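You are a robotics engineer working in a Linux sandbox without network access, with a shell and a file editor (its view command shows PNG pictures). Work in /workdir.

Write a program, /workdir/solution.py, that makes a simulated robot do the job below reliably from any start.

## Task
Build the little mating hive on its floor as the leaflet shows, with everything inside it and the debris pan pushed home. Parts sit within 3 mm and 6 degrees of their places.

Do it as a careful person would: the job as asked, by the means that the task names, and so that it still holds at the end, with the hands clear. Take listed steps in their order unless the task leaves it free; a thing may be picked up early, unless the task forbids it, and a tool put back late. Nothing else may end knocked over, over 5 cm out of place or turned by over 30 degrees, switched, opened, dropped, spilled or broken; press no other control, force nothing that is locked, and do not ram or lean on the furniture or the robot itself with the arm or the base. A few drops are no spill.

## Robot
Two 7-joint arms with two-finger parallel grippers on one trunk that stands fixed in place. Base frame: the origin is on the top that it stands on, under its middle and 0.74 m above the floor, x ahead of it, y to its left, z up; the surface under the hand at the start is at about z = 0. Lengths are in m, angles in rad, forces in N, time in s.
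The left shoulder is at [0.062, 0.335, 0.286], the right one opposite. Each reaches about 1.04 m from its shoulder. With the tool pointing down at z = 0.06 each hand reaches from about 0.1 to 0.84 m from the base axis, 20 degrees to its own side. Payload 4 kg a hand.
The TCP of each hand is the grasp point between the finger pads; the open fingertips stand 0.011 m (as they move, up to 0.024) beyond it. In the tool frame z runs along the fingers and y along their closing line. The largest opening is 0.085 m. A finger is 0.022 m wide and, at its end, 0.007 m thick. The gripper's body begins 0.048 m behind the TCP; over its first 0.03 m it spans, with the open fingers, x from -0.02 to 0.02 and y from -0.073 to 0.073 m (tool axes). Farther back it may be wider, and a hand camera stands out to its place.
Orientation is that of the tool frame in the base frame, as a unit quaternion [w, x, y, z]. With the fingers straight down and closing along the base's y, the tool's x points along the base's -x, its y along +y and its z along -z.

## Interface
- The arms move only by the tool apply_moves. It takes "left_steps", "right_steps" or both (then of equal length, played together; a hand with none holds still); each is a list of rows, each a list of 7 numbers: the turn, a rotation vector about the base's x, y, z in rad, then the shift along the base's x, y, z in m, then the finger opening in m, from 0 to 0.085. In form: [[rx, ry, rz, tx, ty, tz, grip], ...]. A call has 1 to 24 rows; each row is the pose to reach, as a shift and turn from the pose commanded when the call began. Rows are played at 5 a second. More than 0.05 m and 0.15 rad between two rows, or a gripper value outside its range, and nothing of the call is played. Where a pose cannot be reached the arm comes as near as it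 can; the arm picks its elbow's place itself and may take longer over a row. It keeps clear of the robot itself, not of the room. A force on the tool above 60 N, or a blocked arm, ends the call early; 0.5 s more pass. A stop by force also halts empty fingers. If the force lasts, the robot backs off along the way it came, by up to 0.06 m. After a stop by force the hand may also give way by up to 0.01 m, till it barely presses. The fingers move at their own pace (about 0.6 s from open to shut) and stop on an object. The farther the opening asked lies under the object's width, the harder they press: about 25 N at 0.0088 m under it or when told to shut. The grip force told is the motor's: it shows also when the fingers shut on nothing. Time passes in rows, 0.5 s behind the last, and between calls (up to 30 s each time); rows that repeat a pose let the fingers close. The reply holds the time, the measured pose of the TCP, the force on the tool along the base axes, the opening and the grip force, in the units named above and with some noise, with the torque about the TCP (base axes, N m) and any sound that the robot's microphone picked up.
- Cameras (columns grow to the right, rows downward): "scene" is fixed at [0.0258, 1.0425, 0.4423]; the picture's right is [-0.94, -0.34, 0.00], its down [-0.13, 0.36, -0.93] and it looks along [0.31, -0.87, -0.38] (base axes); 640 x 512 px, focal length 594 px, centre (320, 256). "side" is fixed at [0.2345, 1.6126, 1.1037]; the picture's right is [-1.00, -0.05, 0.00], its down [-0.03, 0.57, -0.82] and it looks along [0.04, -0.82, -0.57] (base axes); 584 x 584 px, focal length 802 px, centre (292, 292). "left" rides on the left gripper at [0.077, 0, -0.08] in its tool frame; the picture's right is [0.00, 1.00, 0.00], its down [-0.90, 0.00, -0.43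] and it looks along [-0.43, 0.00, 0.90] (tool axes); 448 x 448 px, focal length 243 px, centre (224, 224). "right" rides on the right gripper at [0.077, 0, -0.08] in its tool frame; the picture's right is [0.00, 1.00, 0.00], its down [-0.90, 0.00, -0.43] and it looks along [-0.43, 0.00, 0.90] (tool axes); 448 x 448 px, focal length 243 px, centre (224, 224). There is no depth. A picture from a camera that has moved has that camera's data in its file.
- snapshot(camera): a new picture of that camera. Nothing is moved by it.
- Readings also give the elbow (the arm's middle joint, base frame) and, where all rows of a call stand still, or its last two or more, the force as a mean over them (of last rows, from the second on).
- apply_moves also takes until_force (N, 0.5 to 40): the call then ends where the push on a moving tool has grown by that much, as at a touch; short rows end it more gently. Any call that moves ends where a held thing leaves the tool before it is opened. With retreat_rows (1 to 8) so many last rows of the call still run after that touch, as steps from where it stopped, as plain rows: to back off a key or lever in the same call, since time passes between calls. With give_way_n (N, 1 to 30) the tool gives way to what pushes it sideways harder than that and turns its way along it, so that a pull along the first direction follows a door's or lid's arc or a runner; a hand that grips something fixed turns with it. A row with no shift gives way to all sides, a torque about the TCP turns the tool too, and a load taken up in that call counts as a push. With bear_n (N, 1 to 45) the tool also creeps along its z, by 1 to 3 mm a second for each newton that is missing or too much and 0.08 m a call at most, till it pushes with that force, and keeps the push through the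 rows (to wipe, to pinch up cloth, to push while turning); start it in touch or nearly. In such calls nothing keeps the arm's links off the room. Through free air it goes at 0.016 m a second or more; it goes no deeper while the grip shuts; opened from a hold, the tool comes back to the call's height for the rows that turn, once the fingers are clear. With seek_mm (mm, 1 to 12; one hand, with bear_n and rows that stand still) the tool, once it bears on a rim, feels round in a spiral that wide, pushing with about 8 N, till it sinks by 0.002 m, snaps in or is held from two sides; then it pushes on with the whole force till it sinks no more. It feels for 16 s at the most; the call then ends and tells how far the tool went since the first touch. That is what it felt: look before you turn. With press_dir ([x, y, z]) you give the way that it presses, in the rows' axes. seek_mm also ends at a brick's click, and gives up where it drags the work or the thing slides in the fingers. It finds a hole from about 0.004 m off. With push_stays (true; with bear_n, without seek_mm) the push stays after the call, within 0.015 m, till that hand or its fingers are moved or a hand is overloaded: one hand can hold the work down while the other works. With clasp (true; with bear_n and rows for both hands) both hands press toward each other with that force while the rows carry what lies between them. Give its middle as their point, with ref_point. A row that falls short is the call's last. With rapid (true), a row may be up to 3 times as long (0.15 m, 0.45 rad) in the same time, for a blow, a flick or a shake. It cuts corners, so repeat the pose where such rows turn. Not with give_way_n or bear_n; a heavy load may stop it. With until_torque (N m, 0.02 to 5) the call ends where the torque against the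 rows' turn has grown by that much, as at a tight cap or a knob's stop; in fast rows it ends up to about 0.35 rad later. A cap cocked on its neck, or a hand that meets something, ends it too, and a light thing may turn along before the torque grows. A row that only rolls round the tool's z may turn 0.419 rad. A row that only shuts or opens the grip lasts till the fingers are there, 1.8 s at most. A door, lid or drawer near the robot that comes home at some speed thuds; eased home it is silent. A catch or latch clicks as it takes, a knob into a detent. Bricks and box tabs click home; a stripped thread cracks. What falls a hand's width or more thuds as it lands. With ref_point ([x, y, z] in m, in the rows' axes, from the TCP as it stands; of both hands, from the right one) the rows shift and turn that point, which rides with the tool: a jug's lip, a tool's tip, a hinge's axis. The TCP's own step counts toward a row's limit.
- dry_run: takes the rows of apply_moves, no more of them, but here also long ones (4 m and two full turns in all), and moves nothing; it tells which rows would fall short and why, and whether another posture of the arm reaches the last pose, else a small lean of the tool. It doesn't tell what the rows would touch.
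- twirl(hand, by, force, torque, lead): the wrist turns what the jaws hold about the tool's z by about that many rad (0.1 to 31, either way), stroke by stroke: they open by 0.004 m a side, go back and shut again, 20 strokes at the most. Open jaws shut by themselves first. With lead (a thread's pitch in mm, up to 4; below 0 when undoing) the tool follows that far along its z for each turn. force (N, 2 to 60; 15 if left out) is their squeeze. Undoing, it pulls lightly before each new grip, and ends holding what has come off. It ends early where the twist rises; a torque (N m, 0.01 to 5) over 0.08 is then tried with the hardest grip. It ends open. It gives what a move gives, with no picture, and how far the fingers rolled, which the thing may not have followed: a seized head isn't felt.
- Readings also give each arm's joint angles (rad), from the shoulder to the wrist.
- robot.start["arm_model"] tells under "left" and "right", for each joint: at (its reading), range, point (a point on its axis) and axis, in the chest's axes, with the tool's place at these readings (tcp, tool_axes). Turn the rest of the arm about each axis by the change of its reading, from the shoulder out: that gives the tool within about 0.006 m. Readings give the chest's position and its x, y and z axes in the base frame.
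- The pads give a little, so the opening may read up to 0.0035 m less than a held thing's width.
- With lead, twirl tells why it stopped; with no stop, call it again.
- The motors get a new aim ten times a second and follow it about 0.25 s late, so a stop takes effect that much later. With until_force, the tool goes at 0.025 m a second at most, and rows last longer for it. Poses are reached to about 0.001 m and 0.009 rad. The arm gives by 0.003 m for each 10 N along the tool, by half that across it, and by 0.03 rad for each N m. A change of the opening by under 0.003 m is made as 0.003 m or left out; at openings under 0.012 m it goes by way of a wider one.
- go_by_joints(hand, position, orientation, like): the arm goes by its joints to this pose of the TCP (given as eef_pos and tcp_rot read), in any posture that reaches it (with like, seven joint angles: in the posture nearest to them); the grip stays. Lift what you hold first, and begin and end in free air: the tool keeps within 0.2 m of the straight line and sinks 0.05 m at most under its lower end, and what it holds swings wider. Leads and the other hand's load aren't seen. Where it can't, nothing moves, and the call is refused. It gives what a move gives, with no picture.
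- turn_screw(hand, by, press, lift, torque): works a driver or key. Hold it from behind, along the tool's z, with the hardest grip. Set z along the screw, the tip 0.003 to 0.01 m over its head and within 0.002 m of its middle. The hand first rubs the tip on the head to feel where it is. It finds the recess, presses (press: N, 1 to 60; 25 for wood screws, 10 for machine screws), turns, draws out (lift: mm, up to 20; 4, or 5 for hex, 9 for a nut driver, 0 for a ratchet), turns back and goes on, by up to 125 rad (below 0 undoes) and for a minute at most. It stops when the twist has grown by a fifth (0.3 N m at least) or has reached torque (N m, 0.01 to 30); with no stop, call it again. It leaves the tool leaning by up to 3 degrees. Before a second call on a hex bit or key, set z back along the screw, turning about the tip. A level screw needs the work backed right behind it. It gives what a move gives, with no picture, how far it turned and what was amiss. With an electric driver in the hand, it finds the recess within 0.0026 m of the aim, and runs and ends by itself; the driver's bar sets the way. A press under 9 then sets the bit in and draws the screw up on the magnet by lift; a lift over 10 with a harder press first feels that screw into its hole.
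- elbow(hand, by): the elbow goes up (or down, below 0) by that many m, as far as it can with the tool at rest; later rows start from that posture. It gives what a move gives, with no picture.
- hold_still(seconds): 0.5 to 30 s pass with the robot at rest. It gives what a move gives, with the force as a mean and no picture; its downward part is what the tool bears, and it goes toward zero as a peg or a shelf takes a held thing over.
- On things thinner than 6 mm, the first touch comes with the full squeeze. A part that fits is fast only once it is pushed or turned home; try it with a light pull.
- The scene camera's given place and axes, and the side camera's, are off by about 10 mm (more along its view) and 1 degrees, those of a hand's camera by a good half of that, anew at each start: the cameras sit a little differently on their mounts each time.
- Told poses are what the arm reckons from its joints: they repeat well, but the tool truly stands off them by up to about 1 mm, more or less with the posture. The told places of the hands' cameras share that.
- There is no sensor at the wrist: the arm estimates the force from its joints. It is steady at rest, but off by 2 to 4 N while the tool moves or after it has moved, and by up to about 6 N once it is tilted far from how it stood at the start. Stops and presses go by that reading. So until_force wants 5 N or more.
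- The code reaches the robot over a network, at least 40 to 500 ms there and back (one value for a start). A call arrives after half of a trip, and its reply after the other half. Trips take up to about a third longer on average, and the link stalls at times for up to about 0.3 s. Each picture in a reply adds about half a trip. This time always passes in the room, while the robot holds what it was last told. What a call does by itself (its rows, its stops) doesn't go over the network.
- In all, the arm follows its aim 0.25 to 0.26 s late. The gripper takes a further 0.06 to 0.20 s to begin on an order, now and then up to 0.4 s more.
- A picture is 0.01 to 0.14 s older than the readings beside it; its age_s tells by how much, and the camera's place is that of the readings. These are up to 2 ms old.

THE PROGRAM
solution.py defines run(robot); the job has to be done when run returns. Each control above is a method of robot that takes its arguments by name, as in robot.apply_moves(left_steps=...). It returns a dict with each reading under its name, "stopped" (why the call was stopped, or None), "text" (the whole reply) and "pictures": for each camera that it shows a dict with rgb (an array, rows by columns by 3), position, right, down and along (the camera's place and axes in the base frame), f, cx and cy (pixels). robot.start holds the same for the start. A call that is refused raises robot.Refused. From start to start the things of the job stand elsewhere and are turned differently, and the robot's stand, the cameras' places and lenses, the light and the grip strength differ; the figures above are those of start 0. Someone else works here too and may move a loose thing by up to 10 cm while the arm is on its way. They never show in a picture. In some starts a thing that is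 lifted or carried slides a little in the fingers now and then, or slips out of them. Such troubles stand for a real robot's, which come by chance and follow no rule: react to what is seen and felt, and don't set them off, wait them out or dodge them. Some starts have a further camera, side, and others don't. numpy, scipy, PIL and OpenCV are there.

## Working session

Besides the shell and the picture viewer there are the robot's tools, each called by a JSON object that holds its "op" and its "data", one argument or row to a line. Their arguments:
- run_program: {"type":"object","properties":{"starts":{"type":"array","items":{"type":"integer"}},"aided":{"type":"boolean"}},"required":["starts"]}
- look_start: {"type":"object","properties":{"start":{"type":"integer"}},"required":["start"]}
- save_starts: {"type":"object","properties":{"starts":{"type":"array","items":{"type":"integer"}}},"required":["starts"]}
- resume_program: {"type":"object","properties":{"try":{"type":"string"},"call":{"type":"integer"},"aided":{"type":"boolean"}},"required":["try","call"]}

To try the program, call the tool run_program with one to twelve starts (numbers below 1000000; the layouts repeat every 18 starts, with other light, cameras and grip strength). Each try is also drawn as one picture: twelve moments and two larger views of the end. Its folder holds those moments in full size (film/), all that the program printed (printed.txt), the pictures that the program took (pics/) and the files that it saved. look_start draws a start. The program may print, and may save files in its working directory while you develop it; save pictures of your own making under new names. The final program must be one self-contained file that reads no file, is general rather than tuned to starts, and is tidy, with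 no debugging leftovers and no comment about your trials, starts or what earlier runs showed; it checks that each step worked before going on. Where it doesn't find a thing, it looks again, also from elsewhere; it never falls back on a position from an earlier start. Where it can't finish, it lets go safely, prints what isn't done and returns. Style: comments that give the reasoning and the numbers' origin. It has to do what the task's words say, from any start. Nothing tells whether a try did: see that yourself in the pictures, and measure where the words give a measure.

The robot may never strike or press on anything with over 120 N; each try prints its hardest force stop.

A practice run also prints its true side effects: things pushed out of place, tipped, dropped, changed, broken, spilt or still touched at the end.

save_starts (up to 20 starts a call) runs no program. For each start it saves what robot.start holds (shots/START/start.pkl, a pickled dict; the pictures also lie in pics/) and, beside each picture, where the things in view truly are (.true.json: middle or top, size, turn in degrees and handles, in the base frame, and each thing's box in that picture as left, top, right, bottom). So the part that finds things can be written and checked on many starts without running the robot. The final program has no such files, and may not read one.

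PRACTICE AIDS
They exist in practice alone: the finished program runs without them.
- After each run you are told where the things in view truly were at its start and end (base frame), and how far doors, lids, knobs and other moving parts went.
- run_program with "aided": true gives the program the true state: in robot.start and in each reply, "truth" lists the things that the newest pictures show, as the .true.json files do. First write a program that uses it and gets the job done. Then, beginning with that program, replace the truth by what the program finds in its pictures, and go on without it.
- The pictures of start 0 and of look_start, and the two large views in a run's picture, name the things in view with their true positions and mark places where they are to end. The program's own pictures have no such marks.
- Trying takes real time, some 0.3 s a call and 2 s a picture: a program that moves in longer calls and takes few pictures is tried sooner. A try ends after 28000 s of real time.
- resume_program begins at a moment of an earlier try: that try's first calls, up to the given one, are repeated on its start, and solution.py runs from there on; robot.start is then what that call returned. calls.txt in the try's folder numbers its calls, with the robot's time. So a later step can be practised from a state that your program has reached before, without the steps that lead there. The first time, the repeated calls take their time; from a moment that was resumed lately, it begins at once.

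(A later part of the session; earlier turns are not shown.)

```bash
cd /workdir; cat src/i_job.py
```

```text
# ----------------------------------------------------------------------------
# The job.
# ----------------------------------------------------------------------------
DOWN = np.diag([-1.0, 1, -1])
# How far under a thing's width the jaws are sent: 10 mm gives the full grip.
SQUEEZE = {CANDY: 3 * MM}
# The things that stand safely on the bare table.
STABLE = FLOOR, PAN, FEEDER, CANDY, BLOCK, CROWN, CELL, ROOF
# Till the walls are found the arms keep between their own columns, and within 0.75 m.
CAGE = Shape(mirrored(box(900, (400, 900), (0, 1500), PLAIN), 1) + box((750, 900), 400, (0, 1500), PLAIN), spacing=1.0)
GROUND = Thing("ground", None, np.eye(4))
TRIES = 14
BY_TABLE, BY_HAND = "by way of the table", "from hand to hand"
# The slot is 14 mm high and the pan 12: the heights over its bottom at which the pan is tried.
PAN_LIFTS = 1.4 * MM, 2.2 * MM, 0.6 * MM, 3 * MM


def slab(height):
    """Stands for whatever hasn't been seen yet."""
    return Thing("unseen", Shape(box(1500, 1500, (0, height), PLAIN), spacing=1.0), np.eye(4))


class Job:
    def __init__(self, robot):
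        self.world = World()
        self.rig = Rig(robot, self.world)
        self.floor = self.world.floor
        self.built, self.site, self.witness, self.pan_tries = [], None, None, 0
        # Of the held part: the step that puts it back, and by which way its grip is to be changed first.
        self.origin, self.staging = None, None
        self.failures = collections.Counter()

    # ---- Looking round ----

    def survey(self):
        """Find everything, and learn the cameras' mounts from it."""
        world, rig = self.world, self.rig
        # Till the table has been seen, the hands stay high and the limbs over 200 mm.
        world.scene, world.unseen = [], [slab(200)]
        views = []
        for hand in rig.hands:
            rig.rise(hand, 0.42)
        # The hand that is farthest over on the other's side goes first.
        order = sorted(rig.hands, key=lambda h: h.T[1, 3] * np.sign(h.arm.shoulder[1]))
        for hand in order:
            posture = hand.arm.solve(pose((0.33, 0.2 * np.sign(hand.arm.shoulder[1]), 0.45), DOWN), 0)[0][0]
            rig.travel(hand, np.r_[posture[:6], 2.4 * np.sign(hand.q[6])])
        for hand in order:
            start = hand.q
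            for quarter in range(4):
                rig.swing(hand, start - quarter * np.pi / 2 * np.sign(start[6]) * np.eye(7)[6])
                views.append(rig.picture(hand))
            hand.camera.learn_table(views[-4:])
        world.unseen = []
        world.find(world.room, views)
        self.first_calibration(views)
        self.search([world.room], views)
        world.square_room(views)
        self.search([world.floor, world.wall_rack, world.frame_rack, world.crown, world.pan, world.roof,
                     world.feeder, world.candy, world.block, world.cell], views, [world.stand])
        # Close and slanting views of the floor fix the mounts along their lines of sight.
        corners = carry(self.floor.T, FLOOR.balls[:12, :3])
        for hand in order:
            for side in 1, -1:
                wanted = unit(EZ + side * 0.7 * EY)
                views.append(rig.look(corners, 0.27, [hand], lambda directions: 3 * (1 - directions @ wanted)))
        views = [view for view in views if view]
        self.calibrate(views)
        for thing in world.crown, *world.side_walls:
            world.orient(thing, views, world.scene)

    def first_calibration(self, views):
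        """Learn the mounts roughly from the floor, which has the most edges, wherever it seems to be."""
        world, floor = self.world, self.floor
        floor.T = np.eye(4)
        for floor.T in likely_places(views, world.scene, [floor], world.on_table, 3):
            world.admit(floor)
            world.orient(floor, views, world.scene)
            if self.calibrate(views):
                return
            world.forget(floor)
            for view in views:
                view.camera.error, view.slip = np.zeros((2, 6))

    def calibrate(self, views):
        """Learn the mounts from the floor, then from all that is known; tells whether the floor showed."""
        world = self.world
        locked = careful_fit(views, world.scene, {self.floor: standing(10 * MM, 0.1)}, [[self.floor]], mounts=True)
        world.orient(self.floor, locked, world.scene)
        parts = [thing for thing in world.scene if thing.shape in GRASPS]
        free = {thing.on or thing: standing(10 * MM, 0.1) for thing in parts}
        for thing in free:
            world.confirm(thing, views, False)
        free.update({thing: standing(0.5 * MM, 0.01) for thing in parts if thing.on})
        fit(views, world.scene, free, parts, (3, 2, 2, 1.5, 1.5, 1.5), mounts=True)
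        for view in locked:
            view.camera.doubt = 2 * MM
        for view in views:
            view.mask_robot()
        return bool(locked)

    def search(self, things, views, optional=(), near=None):
        """Find these things in the views, looking further where the table has been seen worst."""
        world, rig = self.world, self.rig
        places = np.mgrid[-0.3:1.15:0.04, -1:1:0.04, 0.02:1].reshape(3, -1).T
        for _ in range(12):
            for thing in [*things, *optional]:
                if thing not in world.scene and views:
                    world.find(thing, views, near)
            lost = [thing for thing in things if thing not in world.scene]
            spots = places[world.on_table(places[:, :2], 0.04)]
            spots = spots[room_from_things(np.c_[spots + 0.03 * EZ, 0 * spots[:, 0]][:, None], world.scene) > 0.03]
            spots = spots[room_from_balls(np.c_[spots, 0 * spots[:, 0]][:, None], np.vstack([POLE_BALLS] + [h.column() for h in rig.hands])) > 0.01]
            seen = np.zeros(len(spots))
            for view in views:
                points = carry(inverse(view.T), spots)
                seen += view.visible(points, world.scene) * (0.6 / np.linalg.norm(points, axis=1)) ** 2
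            need = np.exp(-seen) * (1 if near is None else np.exp(-np.linalg.norm(spots - near[0], axis=1) ** 2 / near[1] ** 2))
            if not lost:
                return
            apart_squared = ((spots[:, None] - spots) ** 2).sum(2)
            middle = (np.exp(-apart_squared / 0.15 ** 2) @ need).argmax()
            patch = spots[np.argsort(apart_squared[middle] / need)[:12]]
            more = self.look_from_afar(patch + 0.15 * EZ, 0.25)
            views += more
            places = places if more else places[np.linalg.norm(places - spots[middle], axis=1) > 0.15]
        raise Trouble("not found: " + ", ".join(thing.name for thing in lost))

    def look_from_afar(self, points, distance, dislike=None):
        """A list with a picture, if a camera gets there with the hands kept over whatever hasn't been seen."""
        world, rig = self.world, self.rig
        for hand in rig.hands:
            rig.rise(hand, 0.2 + (2 * hand.load.shape.radius if hand.load else 0))
        world.unseen = [slab(150)] + [Thing("unseen walls", CAGE, np.eye(4))] * (world.room not in world.scene)
        try:
            view = rig.look(points, distance, None, dislike)
        finally:
            world.unseen = []
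        return [view] if view else []

    # ---- Choosing where to build ----

    def unplaced(self, shape):
        return [thing for thing in self.world.things if thing.shape is shape and thing not in self.built]

    def host(self, step):
        """The thing that has the step's seat."""
        return next((thing for thing in self.world.things if thing.shape is step.on), GROUND)

    def ways(self, step):
        return step.ways(self.host(step).T)

    def takes(self, part, at=None, pinching=False):
        """Each hand's ways to take the part; those that have failed before are dearer."""
        choices = GRASPS[part.shape] + (pinches(part.shape) if pinching else [])
        return {hand: {grasp: found._replace(cost=found.cost + self.failures[hand, part] + self.failures[hand, grasp])
                       for grasp, found in takings(self.rig, hand, part, part.T if at is None else at, choices).items()}
                for hand in self.rig.hands}

    def rehearse(self, site, takes, limit):
        """What all the steps would cost with the floor at this site, as far as the limit."""
        poses = [(thing, thing.on, thing.at) for thing in self.world.things]
        self.floor.T, total, left = site, 0, list(takes)
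        for step in STEPS:
            part = next(part for part in left if part.shape is step.shape)
            left.remove(part)
            ways = self.ways(step)
            transfer = best_transfer(self.rig, part, ways, takes[part])
            if transfer is None:
                # A part can be set down and taken afresh, if only some grasp brings it to its seat.
                possible = any(givings(self.rig, hand, part, ways, GRASPS[part.shape]) for hand in self.rig.hands)
                total += 12 if possible and part.shape in STABLE else 40 if possible else np.inf
            else:
                total += min(transfer.cost, 12)
            part.on, part.at = self.host(step), step.seat
            if total > limit:
                break
        for thing, thing.on, thing.at in poses:
            pass
        return total

    def choose_site(self):
        """Where to build: where the floor is, if the job can be done there, else on free table.

        It needs room all round, and 150 mm before the slot for the pan and the hand that brings it.
        """
        world, rig = self.world, self.rig
        parts = [thing for thing in world.things if thing.shape in GRASPS and thing is not self.floor]
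        takes = {part: self.takes(part) for part in parts}
        pan_way = [chain((x, -0.075, 0.008), (x, -0.19, 0.008), 0.012) for x in (-0.05, 0, 0.05)]
        hands_over = [(0, -0.215, 0.02, 0.01), (0, -0.215, 0.11, 0.03), (-0.13, 0, 0.13, 0.03)]
        balls = np.vstack([FLOOR.balls[:40] * [1, 1, 1, 0], *pan_way, hands_over])
        others = [thing for thing in world.scene if thing not in (self.floor, world.pan)]
        poses, costs = free_places(rig, level(self.floor.T), balls, others, 0.05, 24)
        clear = room_from_things(placed(poses, FLOOR.balls), [world.pan], table=False) > 0.01
        here = self.floor.T
        # Moving the floor is reckoned as dear as setting a part down on the way.
        best, chosen = np.inf, here
        if len(poses) and not differ(poses[0], here, 2 * MM, 0.03):
            best = self.rehearse(here, takes, np.inf) - 8
        NOTE("site here", here, best, len(poses))
        floor_takes = self.takes(self.floor)
        for site in itertools.islice(spread_out(poses[clear], costs[clear]), 8):
            if best < 22:
                break
            transfer = best_transfer(rig, self.floor, self.ways(set_down(self.floor, site)), floor_takes)
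            total = np.inf if transfer is None else transfer.cost + self.rehearse(site, takes, best - transfer.cost)
            NOTE("site", site, transfer and transfer.cost, total)
            if total < best:
                best, chosen = total, site
        if best == np.inf:
            raise Trouble("no place on the table has room to build in")
        return chosen

    # ---- Measuring ----

    def locate(self, hand, part):
        """Bring the part's pose, and its neighbours', up to date from the hand's camera."""
        world = self.world
        views = [self.rig.picture(hand)]
        base = part.on or part
        if not world.find(base, views, (base.middle(), MOVED), True):
            raise Trouble(f"the {base.name} isn't where it was")
        if part.on:
            free = {base: standing(MM, 0.01), part: ASKEW if base is self.floor else IN_RACK}
            fit(views, world.scene, free, family(base, world.scene))
            if part.shape is SIDE_WALL:
                world.orient(part, views, world.scene)
            NOTE("racked", part.name, part.T, support(views, world.scene, [part]))
        world.refresh(views, part.middle(), [base])

    def pictures(self, hand):
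        return [self.rig.picture(h) for h in (hand, self.witness) if h]

    def measure(self, views, part, host=GROUND, doubt=ASKEW):
        """Fit the part, held or just let go, and the host with all on it to the views; tells the part's support."""
        world, base, hand = self.world, host.on or host, self.holder()
        if hand and not hand.holds():
            raise Trouble(f"the {part.name} has slipped out")
        group = [thing for thing in family(base, world.scene) if thing is not part and base is not GROUND]
        free = {thing: standing(5 * MM, 0.05) if thing is base else SEATED for thing in group}
        free[part] = IN_JAWS if hand else doubt
        for afresh in False, True:
            was = part.at, base.T
            base.T = level(base.T)
            if hand:
                hand.square_load()
            careful_fit(views, world.scene, free, [things for things in ([part], group) if things])
            found, ground = support(views, world.scene, [part]), support(views, world.scene, group)
            NOTE("measure", part.name, inverse(host.T) @ part.T, "in hand", (part.at - was[0])[:3, 3] * 1000, "base", (base.T - was[1])[:3, 3] * 1000,
                 np.array(found), np.array(ground), [round(support([v], world.scene, [part]).edges, 2) for v in views])
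            moved, slid = ground.length > 300 and ground.edges < 0.45, hand and found.score < FAIR
            if afresh or not (moved or slid):
                break
            if moved and not world.find(base, views, (base.middle(), MOVED)):
                raise Trouble(f"the {base.name} isn't where it was")
            if slid:
                world.follow(part, views, 1.7 if hand.grasp.straight else 0.7)
        if hand and missing(found, part.shape):
            raise Trouble(f"the {part.name} isn't seen in the jaws")
        return found

    def call_witness(self, hand, points, postures, anew=False):
        """Bring the other hand's camera to where it sees these points, clear of the hand's postures.

        A picture tells little along its line of sight.  The holder's own camera looks along
        the pads, so the witness looks across them; anew, it looks square to how it did before.
        """
        rig = self.rig
        across = unit([side * hand.T[:3, 1] + 0.7 * EZ for side in (1, -1)])
        before = unit((rig.other(hand).T @ MOUNT)[:3, 3] - points.mean(0))

        def dislike(directions):
            sights = np.linspace(0.01, 0.2, 20)[:, None, None, None] * directions[:, None] + points
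            hidden = room_from_balls(np.concatenate([sights, 0 * sights[..., :1]], -1).transpose(1, 2, 0, 3), holder) < 2 * MM
            return 3 * (abs(directions @ before) if anew else 1 - (directions @ across.T).max(1)) + 2 * hidden.mean(1)

        holder = hand.arm.balls(postures[len(postures) // 2], hand.gap)[0]
        keep_off = hand.arm.balls(postures, WIDE, hand.load_balls()).reshape(-1, 4) + [0, 0, 0, 0.015]
< truncated lines 281-550 >
...st(pan.T[:2, 3], expected[:2, 3]) > 4 * MM:
            raise Trouble("the debris pan isn't where it was let go")
        rig.jaws(hand, grasp.width)
        home, behind, _ = self.floor.T @ places @ grasp.tool
        inward = self.floor.T[:3, 1]
        try:
            if rig.line(hand, behind, until_force=7):
                raise Trouble("the hand met something on its way to the debris pan")
            rig.line(hand, shifted(home, 7 * MM * inward), 3 * MM, until_force=12)
            pan.on, pan.at = self.floor, PAN_HOME
            rig.line(hand, shifted(hand.aim, -10 * MM * inward))
        finally:
            rig.line(hand, shifted(hand.aim, 0.08 * EZ))
            rig.jaws(hand, WIDE)
        return hand

    def place_pan(self):
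        pan = self.world.pan
        if pan.on is self.floor and self.looks_seated(pan, PAN_IN):
            return
        if self.holder() or not self.pan_within(8 * MM, 0.15, -0.03, 0.12):
            self.settle_floor()
            self.locate(*self.deliver(PAN_BEFORE))
        if not self.pan_started():
            self.start_pan()
        self.check(self.pictures(self.push_home()), pan, PAN_IN)

    # ---- Checking ----

    def seen_near(self, views, part, host, doubt=ASKEW):
        """Measure a part that has been let go; if it doesn't show where it should, it has to be looked for."""
        found = self.measure(views, part, host, doubt)
        if missing(found, part.shape):
            part.fix_to(None)
            self.world.forget(part)
            raise Trouble(f"the {part.name} isn't where it was let go")
        return found

    def check(self, views, part, step):
        """See that the part lies in the step's seat, and count it as built in."""
        host = self.host(step)
        found = self.seen_near(views, part, host, IN_SLOT if part.shape is PAN else ASKEW)
        distance, angle = min((apart(inverse(host.T) @ part.T, seat) for seat in step.seats), key=lambda found: found[1])
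        NOTE("CHECK", part.name, distance * 1000, np.degrees(angle), np.array(found))
        # The job allows 3 mm and 6 degrees.  The candy has only to lie in the feeder.
        if part.shape is not CANDY and (distance > 2.7 * MM or angle > 0.08 and part.shape is not CELL):
            raise Trouble(f"the {part.name} sits {distance / MM:.1f} mm and {math.degrees(angle):.0f} degrees off its place")
        self.built.append(part)

    def look_twice(self, part):
        """Pictures of the part from two directions, as square to each other as may be."""
        def dislike(directions):
            if views:
                return 3 * abs(directions @ unit(views[0].T[:3, 3] - part.middle()))
            # The feeder is looked at end on, to see which end is open.
            return 8 * (1 - abs(directions @ part.T[:3, 2])) * (part.shape is FEEDER)

        views = []
        for _ in range(2):
            view = self.rig.look(carry(part.T, part.shape.balls[:30, :3]), 0.14 + part.shape.radius, None, dislike)
            views += [view] if view else []
        return views

    def looks_seated(self, part, step):
        """Look afresh at a part that seemed to sit badly, before it is taken out again."""
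        try:
            self.check(self.look_twice(part), part, step)
        except Trouble:
            if part not in self.world.scene:
                raise
        return part in self.built

    # ---- The whole ----

    def holder(self):
        return next((hand for hand in self.rig.hands if hand.load), None)

    def detour(self, part, takes, step=None, limit=np.inf):
        """The cost of a way by a free place on the table, the step to that place, and the transfer there.

        With a step, the part must get on from there to that seat, at a cost under the limit.  It
        is stood upright if that can be done; else a fallen part is laid down as it lies.
        """
        rig, options = self.rig, []
        others = [thing for thing in self.world.scene if thing is not part and thing.on is not part]
        for rest, lying_down in (level(part.T), False), (part.shape.rested(part.T), True):
            if options or lying_down and rest[2, 2] > 0.9:
                break
            spots = spread_out(*free_places(rig, rest, part.shape.balls[:30], others, 0.07, 8))
            for tried, spot in enumerate(itertools.islice(spots, 400)):
                first = best_transfer(rig, part, self.ways(set_down(part, spot)), takes)
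                second = first and best_transfer(rig, part, self.ways(step or set_down(part, spot)), self.takes(part, spot, lying_down))
                if second:
                    options.append((first.cost + second.cost if second.cost < limit else np.inf, set_down(part, spot), first))
                if len(options) == 8 or tried > 40 and (options or part.T[2, 2] < 0.9):
                    break
        return min([(np.inf, None, None), *options], key=lambda option: option[0])

    def plan(self, step):
        """A part for the step, its transfer (or None), and by which way its grip is to be changed (or None)."""
        # One that sits badly in the hive comes first, then one that lies loose, perhaps on its twins.
        ranked = collections.defaultdict(list)
        for part in self.unplaced(step.shape):
            ranked[0 if part.on is self.floor else 1 if part.on is None else 2].append(part)
        for _, parts in sorted(ranked.items()):
            best = np.inf, parts[0], None, None
            for pinching in False, True:
                for part in parts:
                    best = min([best, *self.options(step, part, self.takes(part, pinching=pinching), best[0])], key=lambda option: option[0])
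                if best[0] < 18:
                    break
            if best[2]:
                break
        return best[1:]

    def options(self, step, part, takes, limit):
        """Costs, with what plan tells, for bringing the part to the step's seat: straight, or
        where that is dear or can't be done, by way of the table or the other hand."""
        direct = best_transfer(self.rig, part, self.ways(step), takes)
        if direct:
            limit = min(limit, direct.cost)
            yield direct.cost, part, direct, None
        if limit > 11 and part.shape in STABLE and any(takes.values()):
            cost, _, transfer = self.detour(part, takes, step, limit - 6)
            limit = min(limit, cost + 3)
            yield cost + 3, part, transfer, BY_TABLE
        if limit > 18 and any(takes.values()):
            gives = self.givings(part, step)
            for hand, take in takes.items():
                for grasp in sorted(take, key=lambda grasp: grasp.cost + take[grasp].cost)[:60:3]:
                    for cost, _ in onward(part.shape, grasp, gives[self.rig.other(hand)], gives[hand])[:1]:
                        cost += grasp.cost + take[grasp].cost
                        yield cost, part, Transfer(hand, grasp, take[grasp], None, cost), BY_HAND

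    def fetch(self, step):
        """Take a part for the step, or else a loose part that is in its way; tells the hand."""
        world = self.world
        wanted, transfer, self.staging = part, _, _ = self.plan(step)
        ends = np.array([wanted.middle(), self.ways(step)[0][0, :3, 3]])
        for other in [thing for thing in world.scene if thing.shape in STABLE and thing.on is None and thing not in (wanted, self.floor)]:
            if transfer is None and other.shape.distance(carry(inverse(other.T), ends)).min() < 0.15:
                world.forget(other)
                freed = self.plan(step)[1]
                world.admit(other)
                part, transfer, self.staging = other, freed and self.detour(other, self.takes(other))[2], BY_TABLE
        if transfer is None:
            raise Trouble(f"no hand can bring the {wanted.name} to its place")
        try:
            self.take(part, transfer)
        except Trouble:
            self.failures.update({(transfer.hand, part): 0.3, (transfer.hand, transfer.grasp): 0.3})
            raise
        return transfer.hand

    def put_aside(self, hand, step=None):
        """Set the held part where it can be taken afresh, for the step if there is one; tells whether there is such a place."""
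        part, aside = hand.load, None
        if part.shape in STABLE:
            aside = self.detour(part, {hand: {hand.grasp_as_it_is(): Fit(None, hand.q[None], 0, 0)}}, step)[1]
        aside = aside or self.origin and self.held_fit(hand, self.origin) and self.origin
        if aside:
            self.insert(hand, aside)
            self.locate(hand, part)
        return bool(aside)

    def deliver(self, step):
        """Bring a part to the step's seat, changing the grip on it where that is needed; tells the hand and the part."""
        for _ in range(5):
            hand = self.holder() or self.fetch(step)
            part = hand.load
            if not self.staging and self.held_fit(hand, step):
                self.insert(hand, step)
                return hand, part
            by_table = self.staging == BY_TABLE if self.staging else part.shape in STABLE
            changes = (self.put_aside, self.pass_on) if by_table else (self.pass_on, self.put_aside)
            if not (any(change(hand, step) for change in changes) if part.shape is step.shape else self.put_aside(hand)):
                # With no other grip to be had, this one has to do.
                self.staging = None
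        raise Trouble(f"no grip brings the {part.name} to its place")

    def settle_floor(self):
        """Have the floor stand where the job can be done, also if someone has moved it."""
        def astray():
            return self.site is None or differ(self.floor.T, self.site, 0.03, 0.3)

        hand = self.holder()
        if hand is None and astray():
            self.site = self.choose_site()
        if hand.load is self.floor if hand else astray():
            self.locate(*self.deliver(set_down(self.floor, self.site)))

    def place(self, step):
        if not any(part.on is self.floor and self.looks_seated(part, step) for part in self.unplaced(step.shape)):
            hand, part = self.deliver(step)
            self.check(self.pictures(hand), part, step)

    def reseat(self, part, views):
        """Whether the part has dropped into its rack or a seat that was below it; then it rides on that again."""
        was = part.T
        for step in (step for step in (self.origin, *STEPS[1:], PAN_IN) if step and step.on and step.shape is part.shape):
            host = self.host(step)
            for at in host.T @ np.array(step.seats):
                filled = any(other.shape is part.shape and not differ(other.T, at, 0.01, np.pi) for other in self.world.scene if other is not part)
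                if not filled and not differ(level(was, at), at, 0.025, np.pi if part.shape is CELL else 0.5):
                    part.T = at
                    self.world.admit(part)
                    if self.measure(views, part, host).score > SURE:
                        part.fix_to(host.on or host)
                        return True
                    self.world.forget(part)
        part.T = was
        return False

    def look_for(self, thing):
        """Find a thing that has fallen or been moved, and see what it has done to its neighbours.

        It is looked for from three sides, and then from more and ever farther round.
        """
        world, views, was = self.world, [], thing.middle() * [1, 1, 0]
        square = 0.06 * np.array([[*corner, 0.5] for corner in CORNERS])
        for attempt in range(10):
            place = thing.middle() * [1, 1, 0] + (attempt > 3) * turn(EZ * 2.4 * attempt) @ EX * 0.025 * attempt
            sights = unit(np.reshape([view.T[:3, 3] - place for view in views[-3:]], (-1, 3)))
            views += self.look_from_afar(place + square, 0.32, lambda ways: 3 * ((ways @ sights.T).clip(0) ** 4).sum(1) + 2 * abs(ways[:, 2] - 0.8))
            if attempt < 2 or len(views) < 2:
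                continue
            if thing.shape not in GRASPS or thing is self.floor:
                # A rack is known by its parts; if those have been knocked over, it stands where it did.
                if world.find(thing, views, (was, 0.25)) or attempt > 3 and thing is not self.floor:
                    world.admit(thing)
            elif not self.reseat(thing, views) and world.hunt(thing, views[-5:], 0.2 + 0.02 * attempt):
                # Close pictures tell its ways round apart.
                views += self.look_twice(thing)
                world.hunt(thing, views[-4:], 0.06)
            if thing in world.scene:
                return world.review(views, thing.middle(), [thing, *self.built])
        self.search([thing], views, near=(was, 0.3))

    def recover(self):
        """Look for what has been lost from the jaws or from sight."""
        world, hand = self.world, self.holder()
        if hand and not hand.holds():
            world.forget(hand.load)
            self.let_go(hand, hand.grasp.width + 12 * MM, None)
        for thing in world.things:
            if thing.on is None and thing not in world.scene and thing is not world.stand:
                self.look_for(thing)

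    def persist(self, action, *arguments):
        """Try a step again after each trouble, up to TRIES times."""
        for attempt in range(TRIES):
            try:
                if attempt and action != self.survey:
                    self.recover()
                return action(*arguments)
            except Trouble as trouble:
                last = trouble
                NOTE("TROUBLE", trouble)
        raise last

    def build(self):
        self.persist(self.survey)
        self.persist(self.place_pan)
        for step in STEPS[1:]:
            self.persist(self.place, step)

    def stand_back(self):
        """Put down what is still held, and draw the arms up out of the way."""
        rig, hand = self.rig, self.holder()
        if hand and hand.holds():
            with contextlib.suppress(Trouble):
                self.put_aside(hand)
        if hand and hand.load:
            # With nowhere to take it, the part is lowered till it rests.
            if hand.holds():
                rig.line(hand, shifted(hand.aim, -EZ * hand.aim[2, 3]), until_force=6)
            self.let_go(hand, hand.grasp.width + 12 * MM, None)
        for hand in rig.hands:
            if self.floor in self.world.scene:
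                rig.park(hand, np.array([[*self.floor.middle(), 0.25]]))


def run(robot):
    job = Job(robot)
    try:
        job.build()
    except Trouble as trouble:
        print(f"Stopped: {trouble}.")
    with contextlib.suppress(Trouble):
        job.stand_back()
    left = [thing.name for step in dict.fromkeys(step.shape for step in STEPS) for thing in job.unplaced(step)]
    print("Not in place: " + ", ".join(left) + "." if left else "The hive is built.")
```

```bash
cd /workdir; sed -n 278,552p src/i_job.py
```

```text
        holder = hand.arm.balls(postures[len(postures) // 2], hand.gap)[0]
        keep_off = hand.arm.balls(postures, WIDE, hand.load_balls()).reshape(-1, 4) + [0, 0, 0, 0.015]
        self.witness = rig.aim_camera(points, 0.15 + np.linalg.norm(points[0] - points.mean(0)), [rig.other(hand)], dislike, keep_off)
        NOTE("witness", self.witness and (inverse(self.floor.T) @ self.witness.T @ MOUNT)[:3, 3] * 1000)

    # ---- Taking ----

    def grip(self, part, transfer):
        """Close the jaws on the part.  It is looked at twice on the way down, in case it has been moved."""
        rig, hand, grasp, plan = self.rig, transfer.hand, transfer.grasp, transfer.take
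        NOTE("TAKE", part.name, hand.name, "lean", np.degrees(np.arccos(-grasp.tool[2, 2])), grasp.tool[:3, 3] * 1000, grasp.tool[:3, 1], "open", plan.opening * 1000, "cost", transfer.cost)
        planned, self.witness, hand.grasp = part.T, None, grasp
        on_part = inverse(planned) @ plan.way[0] @ grasp.tool
        rig.make_way(hand, plan.postures)
        rig.travel(hand, plan.postures[0], plan.opening)
        start, off = hand.aim, way_off(plan.way[0] @ grasp.tool, grasp.straight)
        try:
            for back in (plan.way[-1] - plan.way[0])[2, 3], 0.04, 0:
                goal = shifted(part.T @ on_part, off * back)
                # Fingers that reach down to the table may touch it a little early.
                if rig.line(hand, goal, until_force=7):
                    if back or differ(hand.T, goal, 2.5 * MM, 0.05):
                        raise Trouble(f"the hand met something on its way to the {part.name}")
                    rig.line(hand, shifted(hand.aim, off * MM))
                if back:
                    self.locate(hand, part)
                    if differ(part.T, planned, 8 * MM, 0.12):
                        raise Trouble(f"the {part.name} has moved")
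            self.close(hand, part, plan.opening)
        except Trouble:
            rig.line(hand, shifted(hand.aim, off * ((start - hand.aim)[:3, 3] @ off)))
            raise
        in_rack = part.on in (self.world.wall_rack, self.world.frame_rack)
        on_table = part.on is None and part.shape in STABLE and not differ(part.T, level(part.T), 2 * MM, 0.03)
        self.origin = set_down(part, part.at, part.on) if in_rack or on_table else None

    def close(self, hand, part, opening):
        """Shut the jaws on the part; they open again if they don't find its width."""
        self.rig.jaws(hand, hand.grasp.width - SQUEEZE.get(part.shape, 10 * MM))
        NOTE("gap", hand.gap * 1000, "of", hand.grasp.width * 1000)
        if not hand.holds():
            self.rig.jaws(hand, opening)
            raise Trouble(f"the jaws missed the {part.name}")

    def take(self, part, transfer):
        """Pick the part up, and see how it lies in the jaws."""
        rig, hand, way = self.rig, transfer.hand, transfer.take.way
        self.grip(part, transfer)
        hand.take_over(part)
        hand.square_load((0, 1, 0, 1, 0, 1))
        start, gripped, hand.grasp = hand.aim, part.at, hand.grasp_as_it_is()
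        first_bite = hand.bite()
        for height, row in (0.035, 0.007), ((way[-1] - way[0])[2, 3], 0.02):
            if rig.line(hand, shifted(start, EZ * height), row) or not hand.holds():
                raise Trouble(f"the {part.name} didn't come up")
        self.measure(self.pictures(hand), part)
        NOTE("lifted", np.linalg.norm((part.at @ inverse(gripped))[:3, 3]) * 1000, np.degrees(apart(part.at, gripped)[1]), first_bite, hand.bite())
        # A part that has slid out to the last 5 mm of the pads is gripped afresh.
        if hand.bite() < min(110, first_bite / 2):
            if self.origin:
                self.insert(hand, self.origin)
                raise Trouble(f"the {part.name} slid in the jaws")
            self.staging = self.staging or BY_TABLE

    def held_fit(self, hand, step):
        """The best way to bring what the hand holds, as it lies there, to the step's seat."""
        grasp = hand.grasp_as_it_is()
        return givings(self.rig, hand, hand.load, self.ways(step), [grasp], least=-2 * MM).get(grasp)

    def let_go(self, hand, opening, carrier):
        """Open the jaws and draw the hand back; the part stays on the carrier (None: the table)."""
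        hand.hand_over(carrier)
        self.rig.jaws(hand, opening)
        start, off = hand.aim, way_off(hand.aim, hand.grasp.straight)
        self.rig.line(hand, shifted(start, off * 0.03), 0.008)
        self.rig.line(hand, shifted(start, off * 0.08))

    def givings(self, part, step):
        """Each hand's ways to bring the part to the step's seat."""
        return {hand: givings(self.rig, hand, part, self.ways(step), GRASPS[part.shape]) for hand in self.rig.hands}

    def pass_on(self, hand, step):
        """Let the other hand take the held part by a grasp that leads on to the step's seat; tells whether there is one."""
        rig, part, taker = self.rig, hand.load, self.rig.other(hand)
        gives = self.givings(part, step)
        options = onward(part.shape, hand.grasp_as_it_is(), gives[taker], gives[hand])
        options.sort(key=lambda option: option[0] + self.failures[taker, option[1]])
        for _, grasp in options[:12:2]:
            postures = meeting(rig, hand, grasp)
            if postures:
                break
        else:
            return False
        NOTE("PASS", part.name, hand.name, grasp.tool[:3, 3] * 1000, grasp.tool[:3, 2], options[0][0])
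        self.failures[taker, grasp] += 1
        rig.travel(hand, postures[0][0])
        self.witness, taker.grasp, opening = None, grasp, grasp.width + PASSING_MARGIN
        planned = part.T
        self.measure(self.pictures(hand), part)
        if differ(part.T, planned, 8 * MM, 0.12):
            raise Trouble(f"the {part.name} has shifted in the jaws")
        rig.travel(taker, postures[1][1], opening)
        start, self.witness = taker.aim, taker
        try:
            for back in PASSING_BACKS[[2, 0]]:
                self.measure(self.pictures(hand), part)
                if differ(part.T, planned, 10 * MM, 0.15) or rig.line(taker, part.T @ grasp.tool @ back, until_force=7):
                    raise Trouble(f"the {taker.name} hand can't get at the {part.name}")
            self.close(taker, part, opening)
        except Trouble:
            rig.line(taker, start)
            raise
        hand.hand_over(None)
        taker.take_over(part)
        taker.square_load((0, 1, 0, 1, 0, 1))
        taker.grasp, self.witness, self.staging = taker.grasp_as_it_is(), hand, None
        rig.jaws(hand, hand.grasp.width + PASSING_MARGIN)
        rig.line(hand, hand.aim @ PASSING_BACKS[-1], 0.01)
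        self.measure(self.pictures(taker), part)
        return True

    # ---- Fitting a part ----

    def insert(self, hand, step):
        """Bring the held part down into the step's seat and let go of it."""
        rig, part, host = self.rig, hand.load, self.host(step)
        plan = self.held_fit(hand, step)
        if plan is None:
            raise Trouble(f"the {part.name} can't be brought there as it is held")
        end, mouth, hover, *free = inverse(host.T) @ plan.way
        planned, full = plan.way[0] @ inverse(part.at), (mouth - end)[2, 3]
        # A part that is to touch down is sent 1.5 mm too far.  The first 6 mm show whether it enters.
        deepest = full + 1.5 * MM * (step.drop == 0)
        first = min(deepest, 6 * MM)

        def tool(at, depth=0.0):
            return host.T @ shifted(at, -depth * EZ) @ inverse(part.at)

        def depth():
            """How far the highest of the leading corners has come past the mouth."""
            return (carry(mouth, step.corners) - carry(inverse(host.T) @ part.T, step.corners))[:, 2].min()

        def gauge(twice=False):
            views = self.pictures(hand)
            if twice and self.witness:
                self.call_witness(hand, carry(host.T @ hover, step.corners), plan.postures, anew=True)
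                views += self.pictures(None)
            self.measure(views, part, host)

        def enter():
            for attempt in range(8):
                # The broad parts hide their seats from the holder's camera.
                gauge(twice=part.shape in (CROWN, ROOF) or attempt % 2)
                # The pictures may be off by a few tenths of a millimetre, which is all the
                # play that the grooves have: so further tries scatter ever more widely.
                scatter = DICE.normal(0, 0.3 * MM * attempt ** 0.5, 3) * [1, 1, 0]
                rig.home_in(hand, tool(shifted(hover, scatter)), carry(part.at, step.corners), EZ)
                NOTE("lined up", attempt, inverse(host.T) @ part.T)
                stopped = rig.line(hand, shifted(hand.aim, -EZ * (first + (hover - mouth)[2, 3])), MM, until_force=6)
                # A part that lands on a rim may slide or turn in the jaws unfelt.
                gauge()
                NOTE("entered", bool(stopped), depth() * 1000, hand.force)
                if depth() > min(full, first) - 2 * MM:
                    return
                rig.line(hand, tool(hover), 4 * MM)
            self.staging = BY_TABLE
            raise Trouble(f"the {part.name} won't go in")

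        def sink():
            for _ in range(3):
                if depth() < full - 8 * MM:
                    rig.line(hand, tool(mouth, full - 4 * MM), until_force=10)
                if depth() > full - 8 * MM:
                    rig.line(hand, tool(mouth, deepest), MM, until_force=7)
                NOTE("seated", depth() * 1000, inverse(host.T) @ part.T, hand.force)
                if depth() < full - 2 * MM:
                    gauge()
                if depth() > full - 2 * MM:
                    return
                rig.line(hand, tool(mouth, depth() - 3 * MM), 2 * MM)
            raise Trouble(f"the {part.name} sticks")

        self.witness = None
        rig.make_way(hand, plan.postures)
        rig.travel(hand, plan.postures[-1])
        if host is not GROUND:
            self.call_witness(hand, carry(host.T @ hover, step.corners), plan.postures)
        gauge()
        if differ(tool(end), planned, 10 * MM, 0.12):
            raise Trouble(f"the way for the {part.name} has to be planned anew")
        try:
            for at in (*free[::-1], hover):
                if rig.line(hand, tool(at), until_force=8):
                    raise Trouble(f"the {part.name} met something on its way")
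            if step.entry == 0:
                # One camera tells heights poorly, but the table is felt.
                rig.line(hand, tool(end, 8 * MM), 1.5 * MM, until_force=6)
            else:
                enter()
                if deepest > first:
                    sink()
        except Trouble:
            for at in [hover] * int(depth() > -4 * MM) + free:
                rig.line(hand, tool(at))
            raise
        self.let_go(hand, plan.opening, None if host is GROUND or step is PAN_BEFORE else host.on or host)
        # The part has sunk from where it was let go to its seat's level.
        part.T = level(part.T, host.T @ step.seat)

    # ---- The pan ----

    def pan_within(self, side, angle, nearest, farthest):
        """Whether the pan lies this well in line with its slot, with its nose between these depths in it."""
        at = inverse(self.floor.T) @ self.world.pan.T
        depth = at[1, 3] + PAN.most[1] - FLOOR.least[1]
        return at[2, 2] > 0.995 and at[2, 3] < 0.01 and abs(at[0, 3]) < side and abs(yaw_of(at)) < angle and nearest < depth < farthest

    def pan_started(self):
        return self.pan_within(5 * MM, 0.1, 4 * MM, 0.12)

    def start_pan(self):
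        """Lift the pan from before its slot and put its nose in.

        The slot leaves 1 mm of play each way, and the loose floor gives way to a miss unfelt.
        Pictures tell heights no better than that, but a lift from the table is exact.
        """
        rig, pan, floor = self.rig, self.world.pan, self.floor
        inside = shifted(PAN_STARTED, EZ * PAN_LIFTS[self.pan_tries % len(PAN_LIFTS)])
        before, nose = shifted(inside, -14 * MM * EY), np.array([PAN.most * [side, 1, 0.2] for side in (1, -1)])
        transfer = best_transfer(rig, pan, [floor.T @ np.array([inside, before])], self.takes(pan))
        if transfer is None:
            raise Trouble("no hand can bring the debris pan into its slot")
        self.grip(pan, transfer)
        hand, self.pan_tries = transfer.hand, self.pan_tries + 1
        try:
            self.call_witness(hand, carry(pan.T, nose), np.array([hand.q, *transfer.give.postures]))
            pan.T = level(pan.T)
            self.measure(self.pictures(hand), pan, floor, standing(3 * MM, 0.05))
            hand.take_over(pan)
            # The pads lay the knob flat against themselves, but leave it turned as it is.
            pan.at = pose(rotation=turn(np.cross(pan.at[:3, 2], unit(pan.at[:3, 2] * [1, 0, 1])))) @ pan.at
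            hand.grasp = hand.grasp_as_it_is()
            NOTE("pan gripped", inverse(floor.T) @ pan.T)
            rig.line(hand, shifted(hand.aim, EZ * inside[2, 3]), 2 * MM)
            rig.home_in(hand, level(floor.T) @ before @ inverse(pan.at), carry(pan.at, nose), floor.T[:3, 1])
            NOTE("lined up", inverse(floor.T) @ pan.T)
            rig.line(hand, shifted(hand.aim, (floor.T @ (inside - before))[:3, 3]), 2 * MM, until_force=6)
            self.measure(self.pictures(hand), pan, floor)
            if not self.pan_started():
                rig.line(hand, shifted(hand.aim, -8 * MM * floor.T[:3, 1]), 4 * MM)
                rig.line(hand, shifted(hand.aim, -EZ * inside[2, 3]), 2 * MM, until_force=6)
                raise Trouble("the debris pan missed its slot")
        finally:
            self.let_go(hand, transfer.give.opening, None)
            pan.T = level(pan.T)

    def push_home(self):
        """Push the pan by its knob to the back of the slot, where the floor gives way by a few mm; tells the hand."""
        rig, pan = self.rig, self.world.pan
        start = shifted(PAN_HOME, EY * ((inverse(self.floor.T) @ pan.T - PAN_HOME)[1, 3] - 3 * MM))
        places = np.array([PAN_HOME, start, shifted(start, 0.06 * EZ)])
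        options = [(plan, grasp, hand) for hand in rig.hands
                   for grasp, plan in fits(rig, hand, pan, self.floor.T @ places, PUSHES, [(0, 0)]).items()]
        if not options:
            raise Trouble("no hand reaches the debris pan's knob")
        plan, grasp, hand = min(options, key=lambda option: option[0].cost + np.linalg.norm((option[0].postures[-1] - option[2].q) * LEVERS))
        NOTE("PUSH", hand.name, grasp.tool[:3, 3] * 1000, plan.cost)
        expected, self.witness = pan.T, None if self.witness is hand else self.witness
        rig.make_way(hand, plan.postures)
        rig.travel(hand, plan.postures[-1])
        self.seen_near(self.pictures(hand), pan, self.floor)
        if not self.pan_started() or math.dist(pan.T[:2, 3], expected[:2, 3]) > 4 * MM:
            raise Trouble("the debris pan isn't where it was let go")
        rig.jaws(hand, grasp.width)
```

```bash
cd /workdir; cat src/g_robot.py
```

```text
# ----------------------------------------------------------------------------
# The robot.
# ----------------------------------------------------------------------------

class Trouble(Exception):
    """A step didn't work out; it may be tried afresh."""


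class Hand:
    """One arm with its gripper and camera: the last readings, and what it was last told."""

    def __init__(self, name, start):
        self.name, self.arm, self.camera = name, Arm(start, name), Camera()
        self.read(start)
        self.aim, self.grip, self.load, self.grasp = self.T, WIDE, None, None

    def read(self, reply):
        w, x, y, z = reply[self.name + "_tcp_rot"]
        self.T = pose(reply[self.name + "_eef_pos"], Rotation.from_quat([x, y, z, w]).as_matrix())
        self.q = np.array(reply[self.name + "_joint angles"])
        self.gap = min(reply[self.name + "_finger_gap"], WIDE)
        self.force = np.array(reply[self.name + "_ft_force"])

    def holds(self):
        """Whether the jaws rest on a thing of the expected width; the pads give by up to 3.5 mm."""
        return max(self.grasp.width - 4 * MM, self.grip + 0.4 * MM) < self.gap < self.grasp.width + 2.5 * MM

    def take_over(self, thing):
        thing.fix_to(self)
        self.load = thing

    def hand_over(self, carrier):
        if self.load:
            self.load.fix_to(carrier)
        self.load = None

    def pads(self):
        """The frame between the pads, 8 mm from their ends, with its z as near to straight down as a slide can go."""
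        return self.T @ pose(EZ * (fingertip(self.gap) - 8 * MM), turn(EY * math.atan2(-self.T[2, 0], -self.T[2, 2])))

    def square_load(self, free=(0, 1, 0, 0, 0, 1)):
        """The jaws centre and square what they hold: it can only swing between the pads and slide down."""
        pads, gripped = self.pads(), self.T @ inverse(self.grasp.tool)
        motion = inverse(pads) @ self.load.T @ inverse(gripped) @ pads
        self.load.T = pads @ nudge(np.r_[turn_of(motion), motion[:3, 3]] * free) @ inverse(pads) @ gripped

    def grasp_as_it_is(self):
        return Grasp(inverse(self.load.at), self.grasp.width, 0, self.grasp.straight)

    def bite(self):
        return bite(self.load.shape, inverse(self.load.at)[None], self.grasp.width)[0]

    def load_balls(self):
        return NO_BALLS if self.load is None else placed(self.load.at, self.load.shape.balls)

    def balls(self, loaded=False):
        return self.arm.balls(self.q, self.gap, self.load_balls() if loaded else NO_BALLS)[0]

    def column(self):
        """The part of the arm that can't get out of the way."""
        return self.arm.limbs[self.arm.carriers == 0]


class Rig:
    """Moves and pictures, planned against the world."""

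    def __init__(self, robot, world):
        self.robot, self.world = robot, world
        self.hands = [Hand(name, robot.start) for name in HANDS]

    def other(self, hand):
        return self.hands[hand is self.hands[0]]

    def call(self, control, **arguments):
        """Call the robot; tells why the call was stopped, if it was."""
        try:
            reply = getattr(self.robot, control)(**arguments)
        except self.robot.Refused as refusal:
            raise Trouble(f"the robot refused a move ({refusal})") from None
        for hand in self.hands:
            hand.read(reply)
        return reply["stopped"]

    def line(self, hand, goal, row=0.02, grip=None, hold=0, **guard):
        """Move the tool straight to the goal in rows of this length; tells whether it was stopped."""
        hand.grip = hand.grip if grip is None else float(np.clip(grip, 0, WIDE))
        distance, angle = apart(hand.aim, goal)
        count = max(1, math.ceil(distance / row), math.ceil(angle / (4 * row)))
        way = [between(hand.aim, goal, min(1, (i + 1) / count)) for i in range(count + hold)]
        for i in range(0, len(way), 24):
            rows = [[*turn_of(T[:3, :3] @ hand.aim[:3, :3].T).tolist(), *(T - hand.aim)[:3, 3].tolist(), hand.grip] for T in way[i:i + 24]]
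            stopped = self.call("apply_moves", **{hand.name + "_steps": rows}, **guard)
            hand.aim = way[i:i + 24][-1]
            # After a stop, or short of a pose, the next rows count from where the tool is.
            if stopped or apart(hand.aim, hand.T)[0] > 8 * MM:
                hand.aim = hand.T
                return stopped or "fell short"
        return None

    def home_in(self, hand, goal, points, along):
        """Bring the tool to the goal so that these points of it lie right, seen along a direction.

        The arm reaches a pose only to 1 mm and half a degree, but tells where it is to
        0.1 mm: so it is aimed off by what it missed till that is under 0.25 mm.
        """
        aim = goal
        for _ in range(7):
            self.line(hand, aim, hold=2)
            misses = carry(hand.T, points) - carry(goal, points)
            worst = np.linalg.norm(np.cross(misses, along), axis=1).max()
            NOTE("   home_in", worst * 1000, turn_of(hand.T[:3, :3] @ goal[:3, :3].T) * 1000)
            if worst < 0.25 * MM:
                break
            middle = pose(carry(aim, points.mean(0)))
            aim = middle @ nudge(-0.6 * np.r_[turn_of(hand.T[:3, :3] @ goal[:3, :3].T), misses.mean(0)]) @ inverse(middle) @ aim

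    def rise(self, hand, height):
        """Go straight up till the TCP is at least this high."""
        if hand.aim[2, 3] < height - MM:
            self.line(hand, shifted(hand.aim, EZ * (height - hand.aim[2, 3])))

    def jaws(self, hand, opening):
        self.line(hand, hand.aim, grip=opening, hold=2)

    def space(self, hand, without=(), whole=True):
        """The hand's space, with the other arm as it stands or (not whole) taken to give way."""
        other = self.other(hand)
        things = [thing for thing in self.world.scene + self.world.unseen
                  if thing not in without and not (hand.load and hand.load in (thing, thing.on))]
        return Space(hand.arm, things, other.balls(True) if whole else other.column(), hand.gap, hand.load_balls())

    def swing(self, hand, goal):
        """Go by the joints, in pieces short enough for the robot: it lets the tool stray
        0.2 m from the straight line and sink 0.05 m under its lower end."""
        q = np.linspace(hand.q, goal, 21)
        tools = hand.arm.links(q)[:, 7]
        places = tools[:, :3, 3]
        if (np.linalg.norm(places - np.linspace(places[0], places[-1], 21), axis=1).max() > 0.13
                or places[:, 2].min() < places[[0, -1], 2].min() - 0.03):
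            self.swing(hand, q[10])
            return self.swing(hand, goal)
        x, y, z, w = Rotation.from_matrix(tools[-1, :3, :3]).as_quat().tolist()
        stopped = self.call("go_by_joints", hand=hand.name, position=places[-1].tolist(), orientation=[w, x, y, z], like=goal.tolist())
        hand.aim = hand.T if stopped else tools[-1]
        if stopped:
            raise Trouble(f"the {hand.name} arm was stopped on its way ({stopped})")

    def travel(self, hand, goal, opening=None):
        """Bring the arm to a posture by a free route; the other arm gives way if it must.

        The jaws are set to the opening before that if they have room, else afterwards.
        """
        if opening is not None:
            space = self.space(hand)
            space.gap = opening
            if space.room(hand.q[None]) < 0.01:
                self.travel(hand, goal)
            self.jaws(hand, opening)
        if abs(hand.q - goal).max() < 0.01:
            return
        # A large part that is tipped may swing round in the jaws.
        lean = 0.45 if hand.load and hand.load.shape.radius > 0.05 else np.pi
        self.make_way(hand, goal[None])
        route = self.space(hand).route(hand.q, goal, lean)
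        if route is None:
            wished = self.space(hand, whole=False).route(hand.q, goal, lean)
            if wished and self.make_way(hand, on_the_way([hand.q, *wished], 0.1)):
                route = self.space(hand).route(hand.q, goal, lean)
        if route is None:
            raise Trouble(f"no free route for the {hand.name} arm")
        for posture in route:
            self.swing(hand, posture)

    def make_way(self, hand, postures):
        """Have the other arm keep 50 mm off these postures, if it is empty; tells whether it moved."""
        other, fixed = self.other(hand), len(hand.column())
        needed = hand.arm.balls(postures, WIDE, hand.load_balls())[:, fixed:]
        if other.load or room_from_balls(needed, other.balls()[fixed:]).min() > 0.05:
            return False
        return self.park(other, needed.reshape(-1, 4))

    def park(self, hand, keep_off=NO_BALLS):
        """Raise the arm into a crook over its own column, as near as may be; tells whether it moved."""
        azimuth, lean, forearm, roll = DICE.uniform([-2.2, -0.7, 0.7, -2.5], [1.6, 0.4, 1.3, 2.5], (300, 4)).T
        q = np.c_[azimuth, lean, 0 * lean, forearm - lean, 0 * lean, np.full(len(lean), 1.7), roll]
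        space, keep_off = self.space(hand), np.vstack([keep_off, TRUNK_BALLS])
        off = [room_from_balls(balls[len(hand.column()):], keep_off) for balls in hand.arm.balls(q, hand.gap)]
        room = np.minimum(space.room(q), np.array(off) - 0.04)
        for goal in q[np.argsort(np.linalg.norm((q - hand.q) * LEVERS, axis=1) + 100 * (0.03 - room).clip(0))][:4]:
            route = space.route(hand.q, goal)
            with contextlib.suppress(Trouble):
                for posture in route or []:
                    self.swing(hand, posture)
                if route:
                    return True
        return False

    def picture(self, hand):
        """A picture from the hand's camera, once the arm has come to rest."""
        self.call("hold_still", seconds=0.5)
        picture = self.robot.snapshot(camera=hand.name)["pictures"][hand.name]
        return View(picture, hand.camera, np.vstack([POLE_BALLS] + [h.balls() for h in self.hands]))

    def look(self, *wishes):
        """A picture from a camera aimed as wished, or None."""
        hand = self.aim_camera(*wishes)
        return hand and self.picture(hand)

    def aim_camera(self, points, distance, hands=None, dislike=None, keep_off=NO_BALLS):
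        """Bring a camera to where it sees these points from about that far; tells its hand, or None.

        dislike(directions) is an added cost for each direction from the points to the camera.
        """
        target = points.mean(0)
        directions = np.array([turn(EZ * azimuth) @ turn(-EY * elevation) @ EX
                               for azimuth in np.radians(np.arange(0, 360, 30)) for elevation in np.radians([20, 35, 50, 65, 80])])
        cameras, costs = [], []
        for direction, extra in zip(directions, dislike(directions) if dislike else 1 - directions[:, 2]):
            for farther in 1, 1.5:
                eye = target + farther * distance * direction
                hidden = np.any([t.shape.hits(carry(inverse(t.T), eye), (points - eye) @ t.T[:3, :3]) < 0.97 for t in self.world.scene], 0)
                side = unit(np.cross(direction, EZ))
                for roll in np.radians(np.arange(0, 360, 45)):
                    # Aimed 12 degrees off, the points show in the upper part, clear of the fingers.
                    cameras.append(pose(eye, np.array([side, np.cross(side, direction), -direction]).T @ turn(EZ * roll) @ turn(-EX * 0.2)))
                    costs.append(extra + 4 * hidden.mean() + 2 * (farther - 1))
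        tools, costs = np.array(cameras) @ inverse(MOUNT), np.array(costs)
        tools, costs = tools[tools[:, 2, 2] < 0], costs[tools[:, 2, 2] < 0]
        choices = []
        for hand in hands or [h for h in self.hands if h.load is None]:
            space = self.space(hand, whole=self.other(hand).load is not None)
            space.others = np.vstack([space.others, keep_off])
            cheap = np.argsort(costs)[:400]
            q, posture_costs = space.postures(tools[cheap, None], hand_too=True)
            q, total = q[:, 0], costs[cheap] + posture_costs + 0.5 * np.linalg.norm((q[:, 0] - hand.q) * LEVERS, axis=1)
            for i in np.argsort(total)[:25]:
                if np.isfinite(total[i]):
                    eye = (tools[cheap[i]] @ MOUNT)[:3, 3]
                    sight = chain(target, eye + 0.1 * unit(target - eye), 0.01)
                    body = np.vstack([hand.arm.balls(q[i], hand.gap)[0, :len(hand.arm.limbs)], space.others])
                    choices.append((total[i] + 3 * (room_from_balls(sight, body) < -0.005), hand, q[i]))
        for _, hand, posture in sorted(choices, key=lambda choice: choice[0])[:4]:
            try:
                self.travel(hand, posture)
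            except Trouble:
                continue
            return hand
        return None
```

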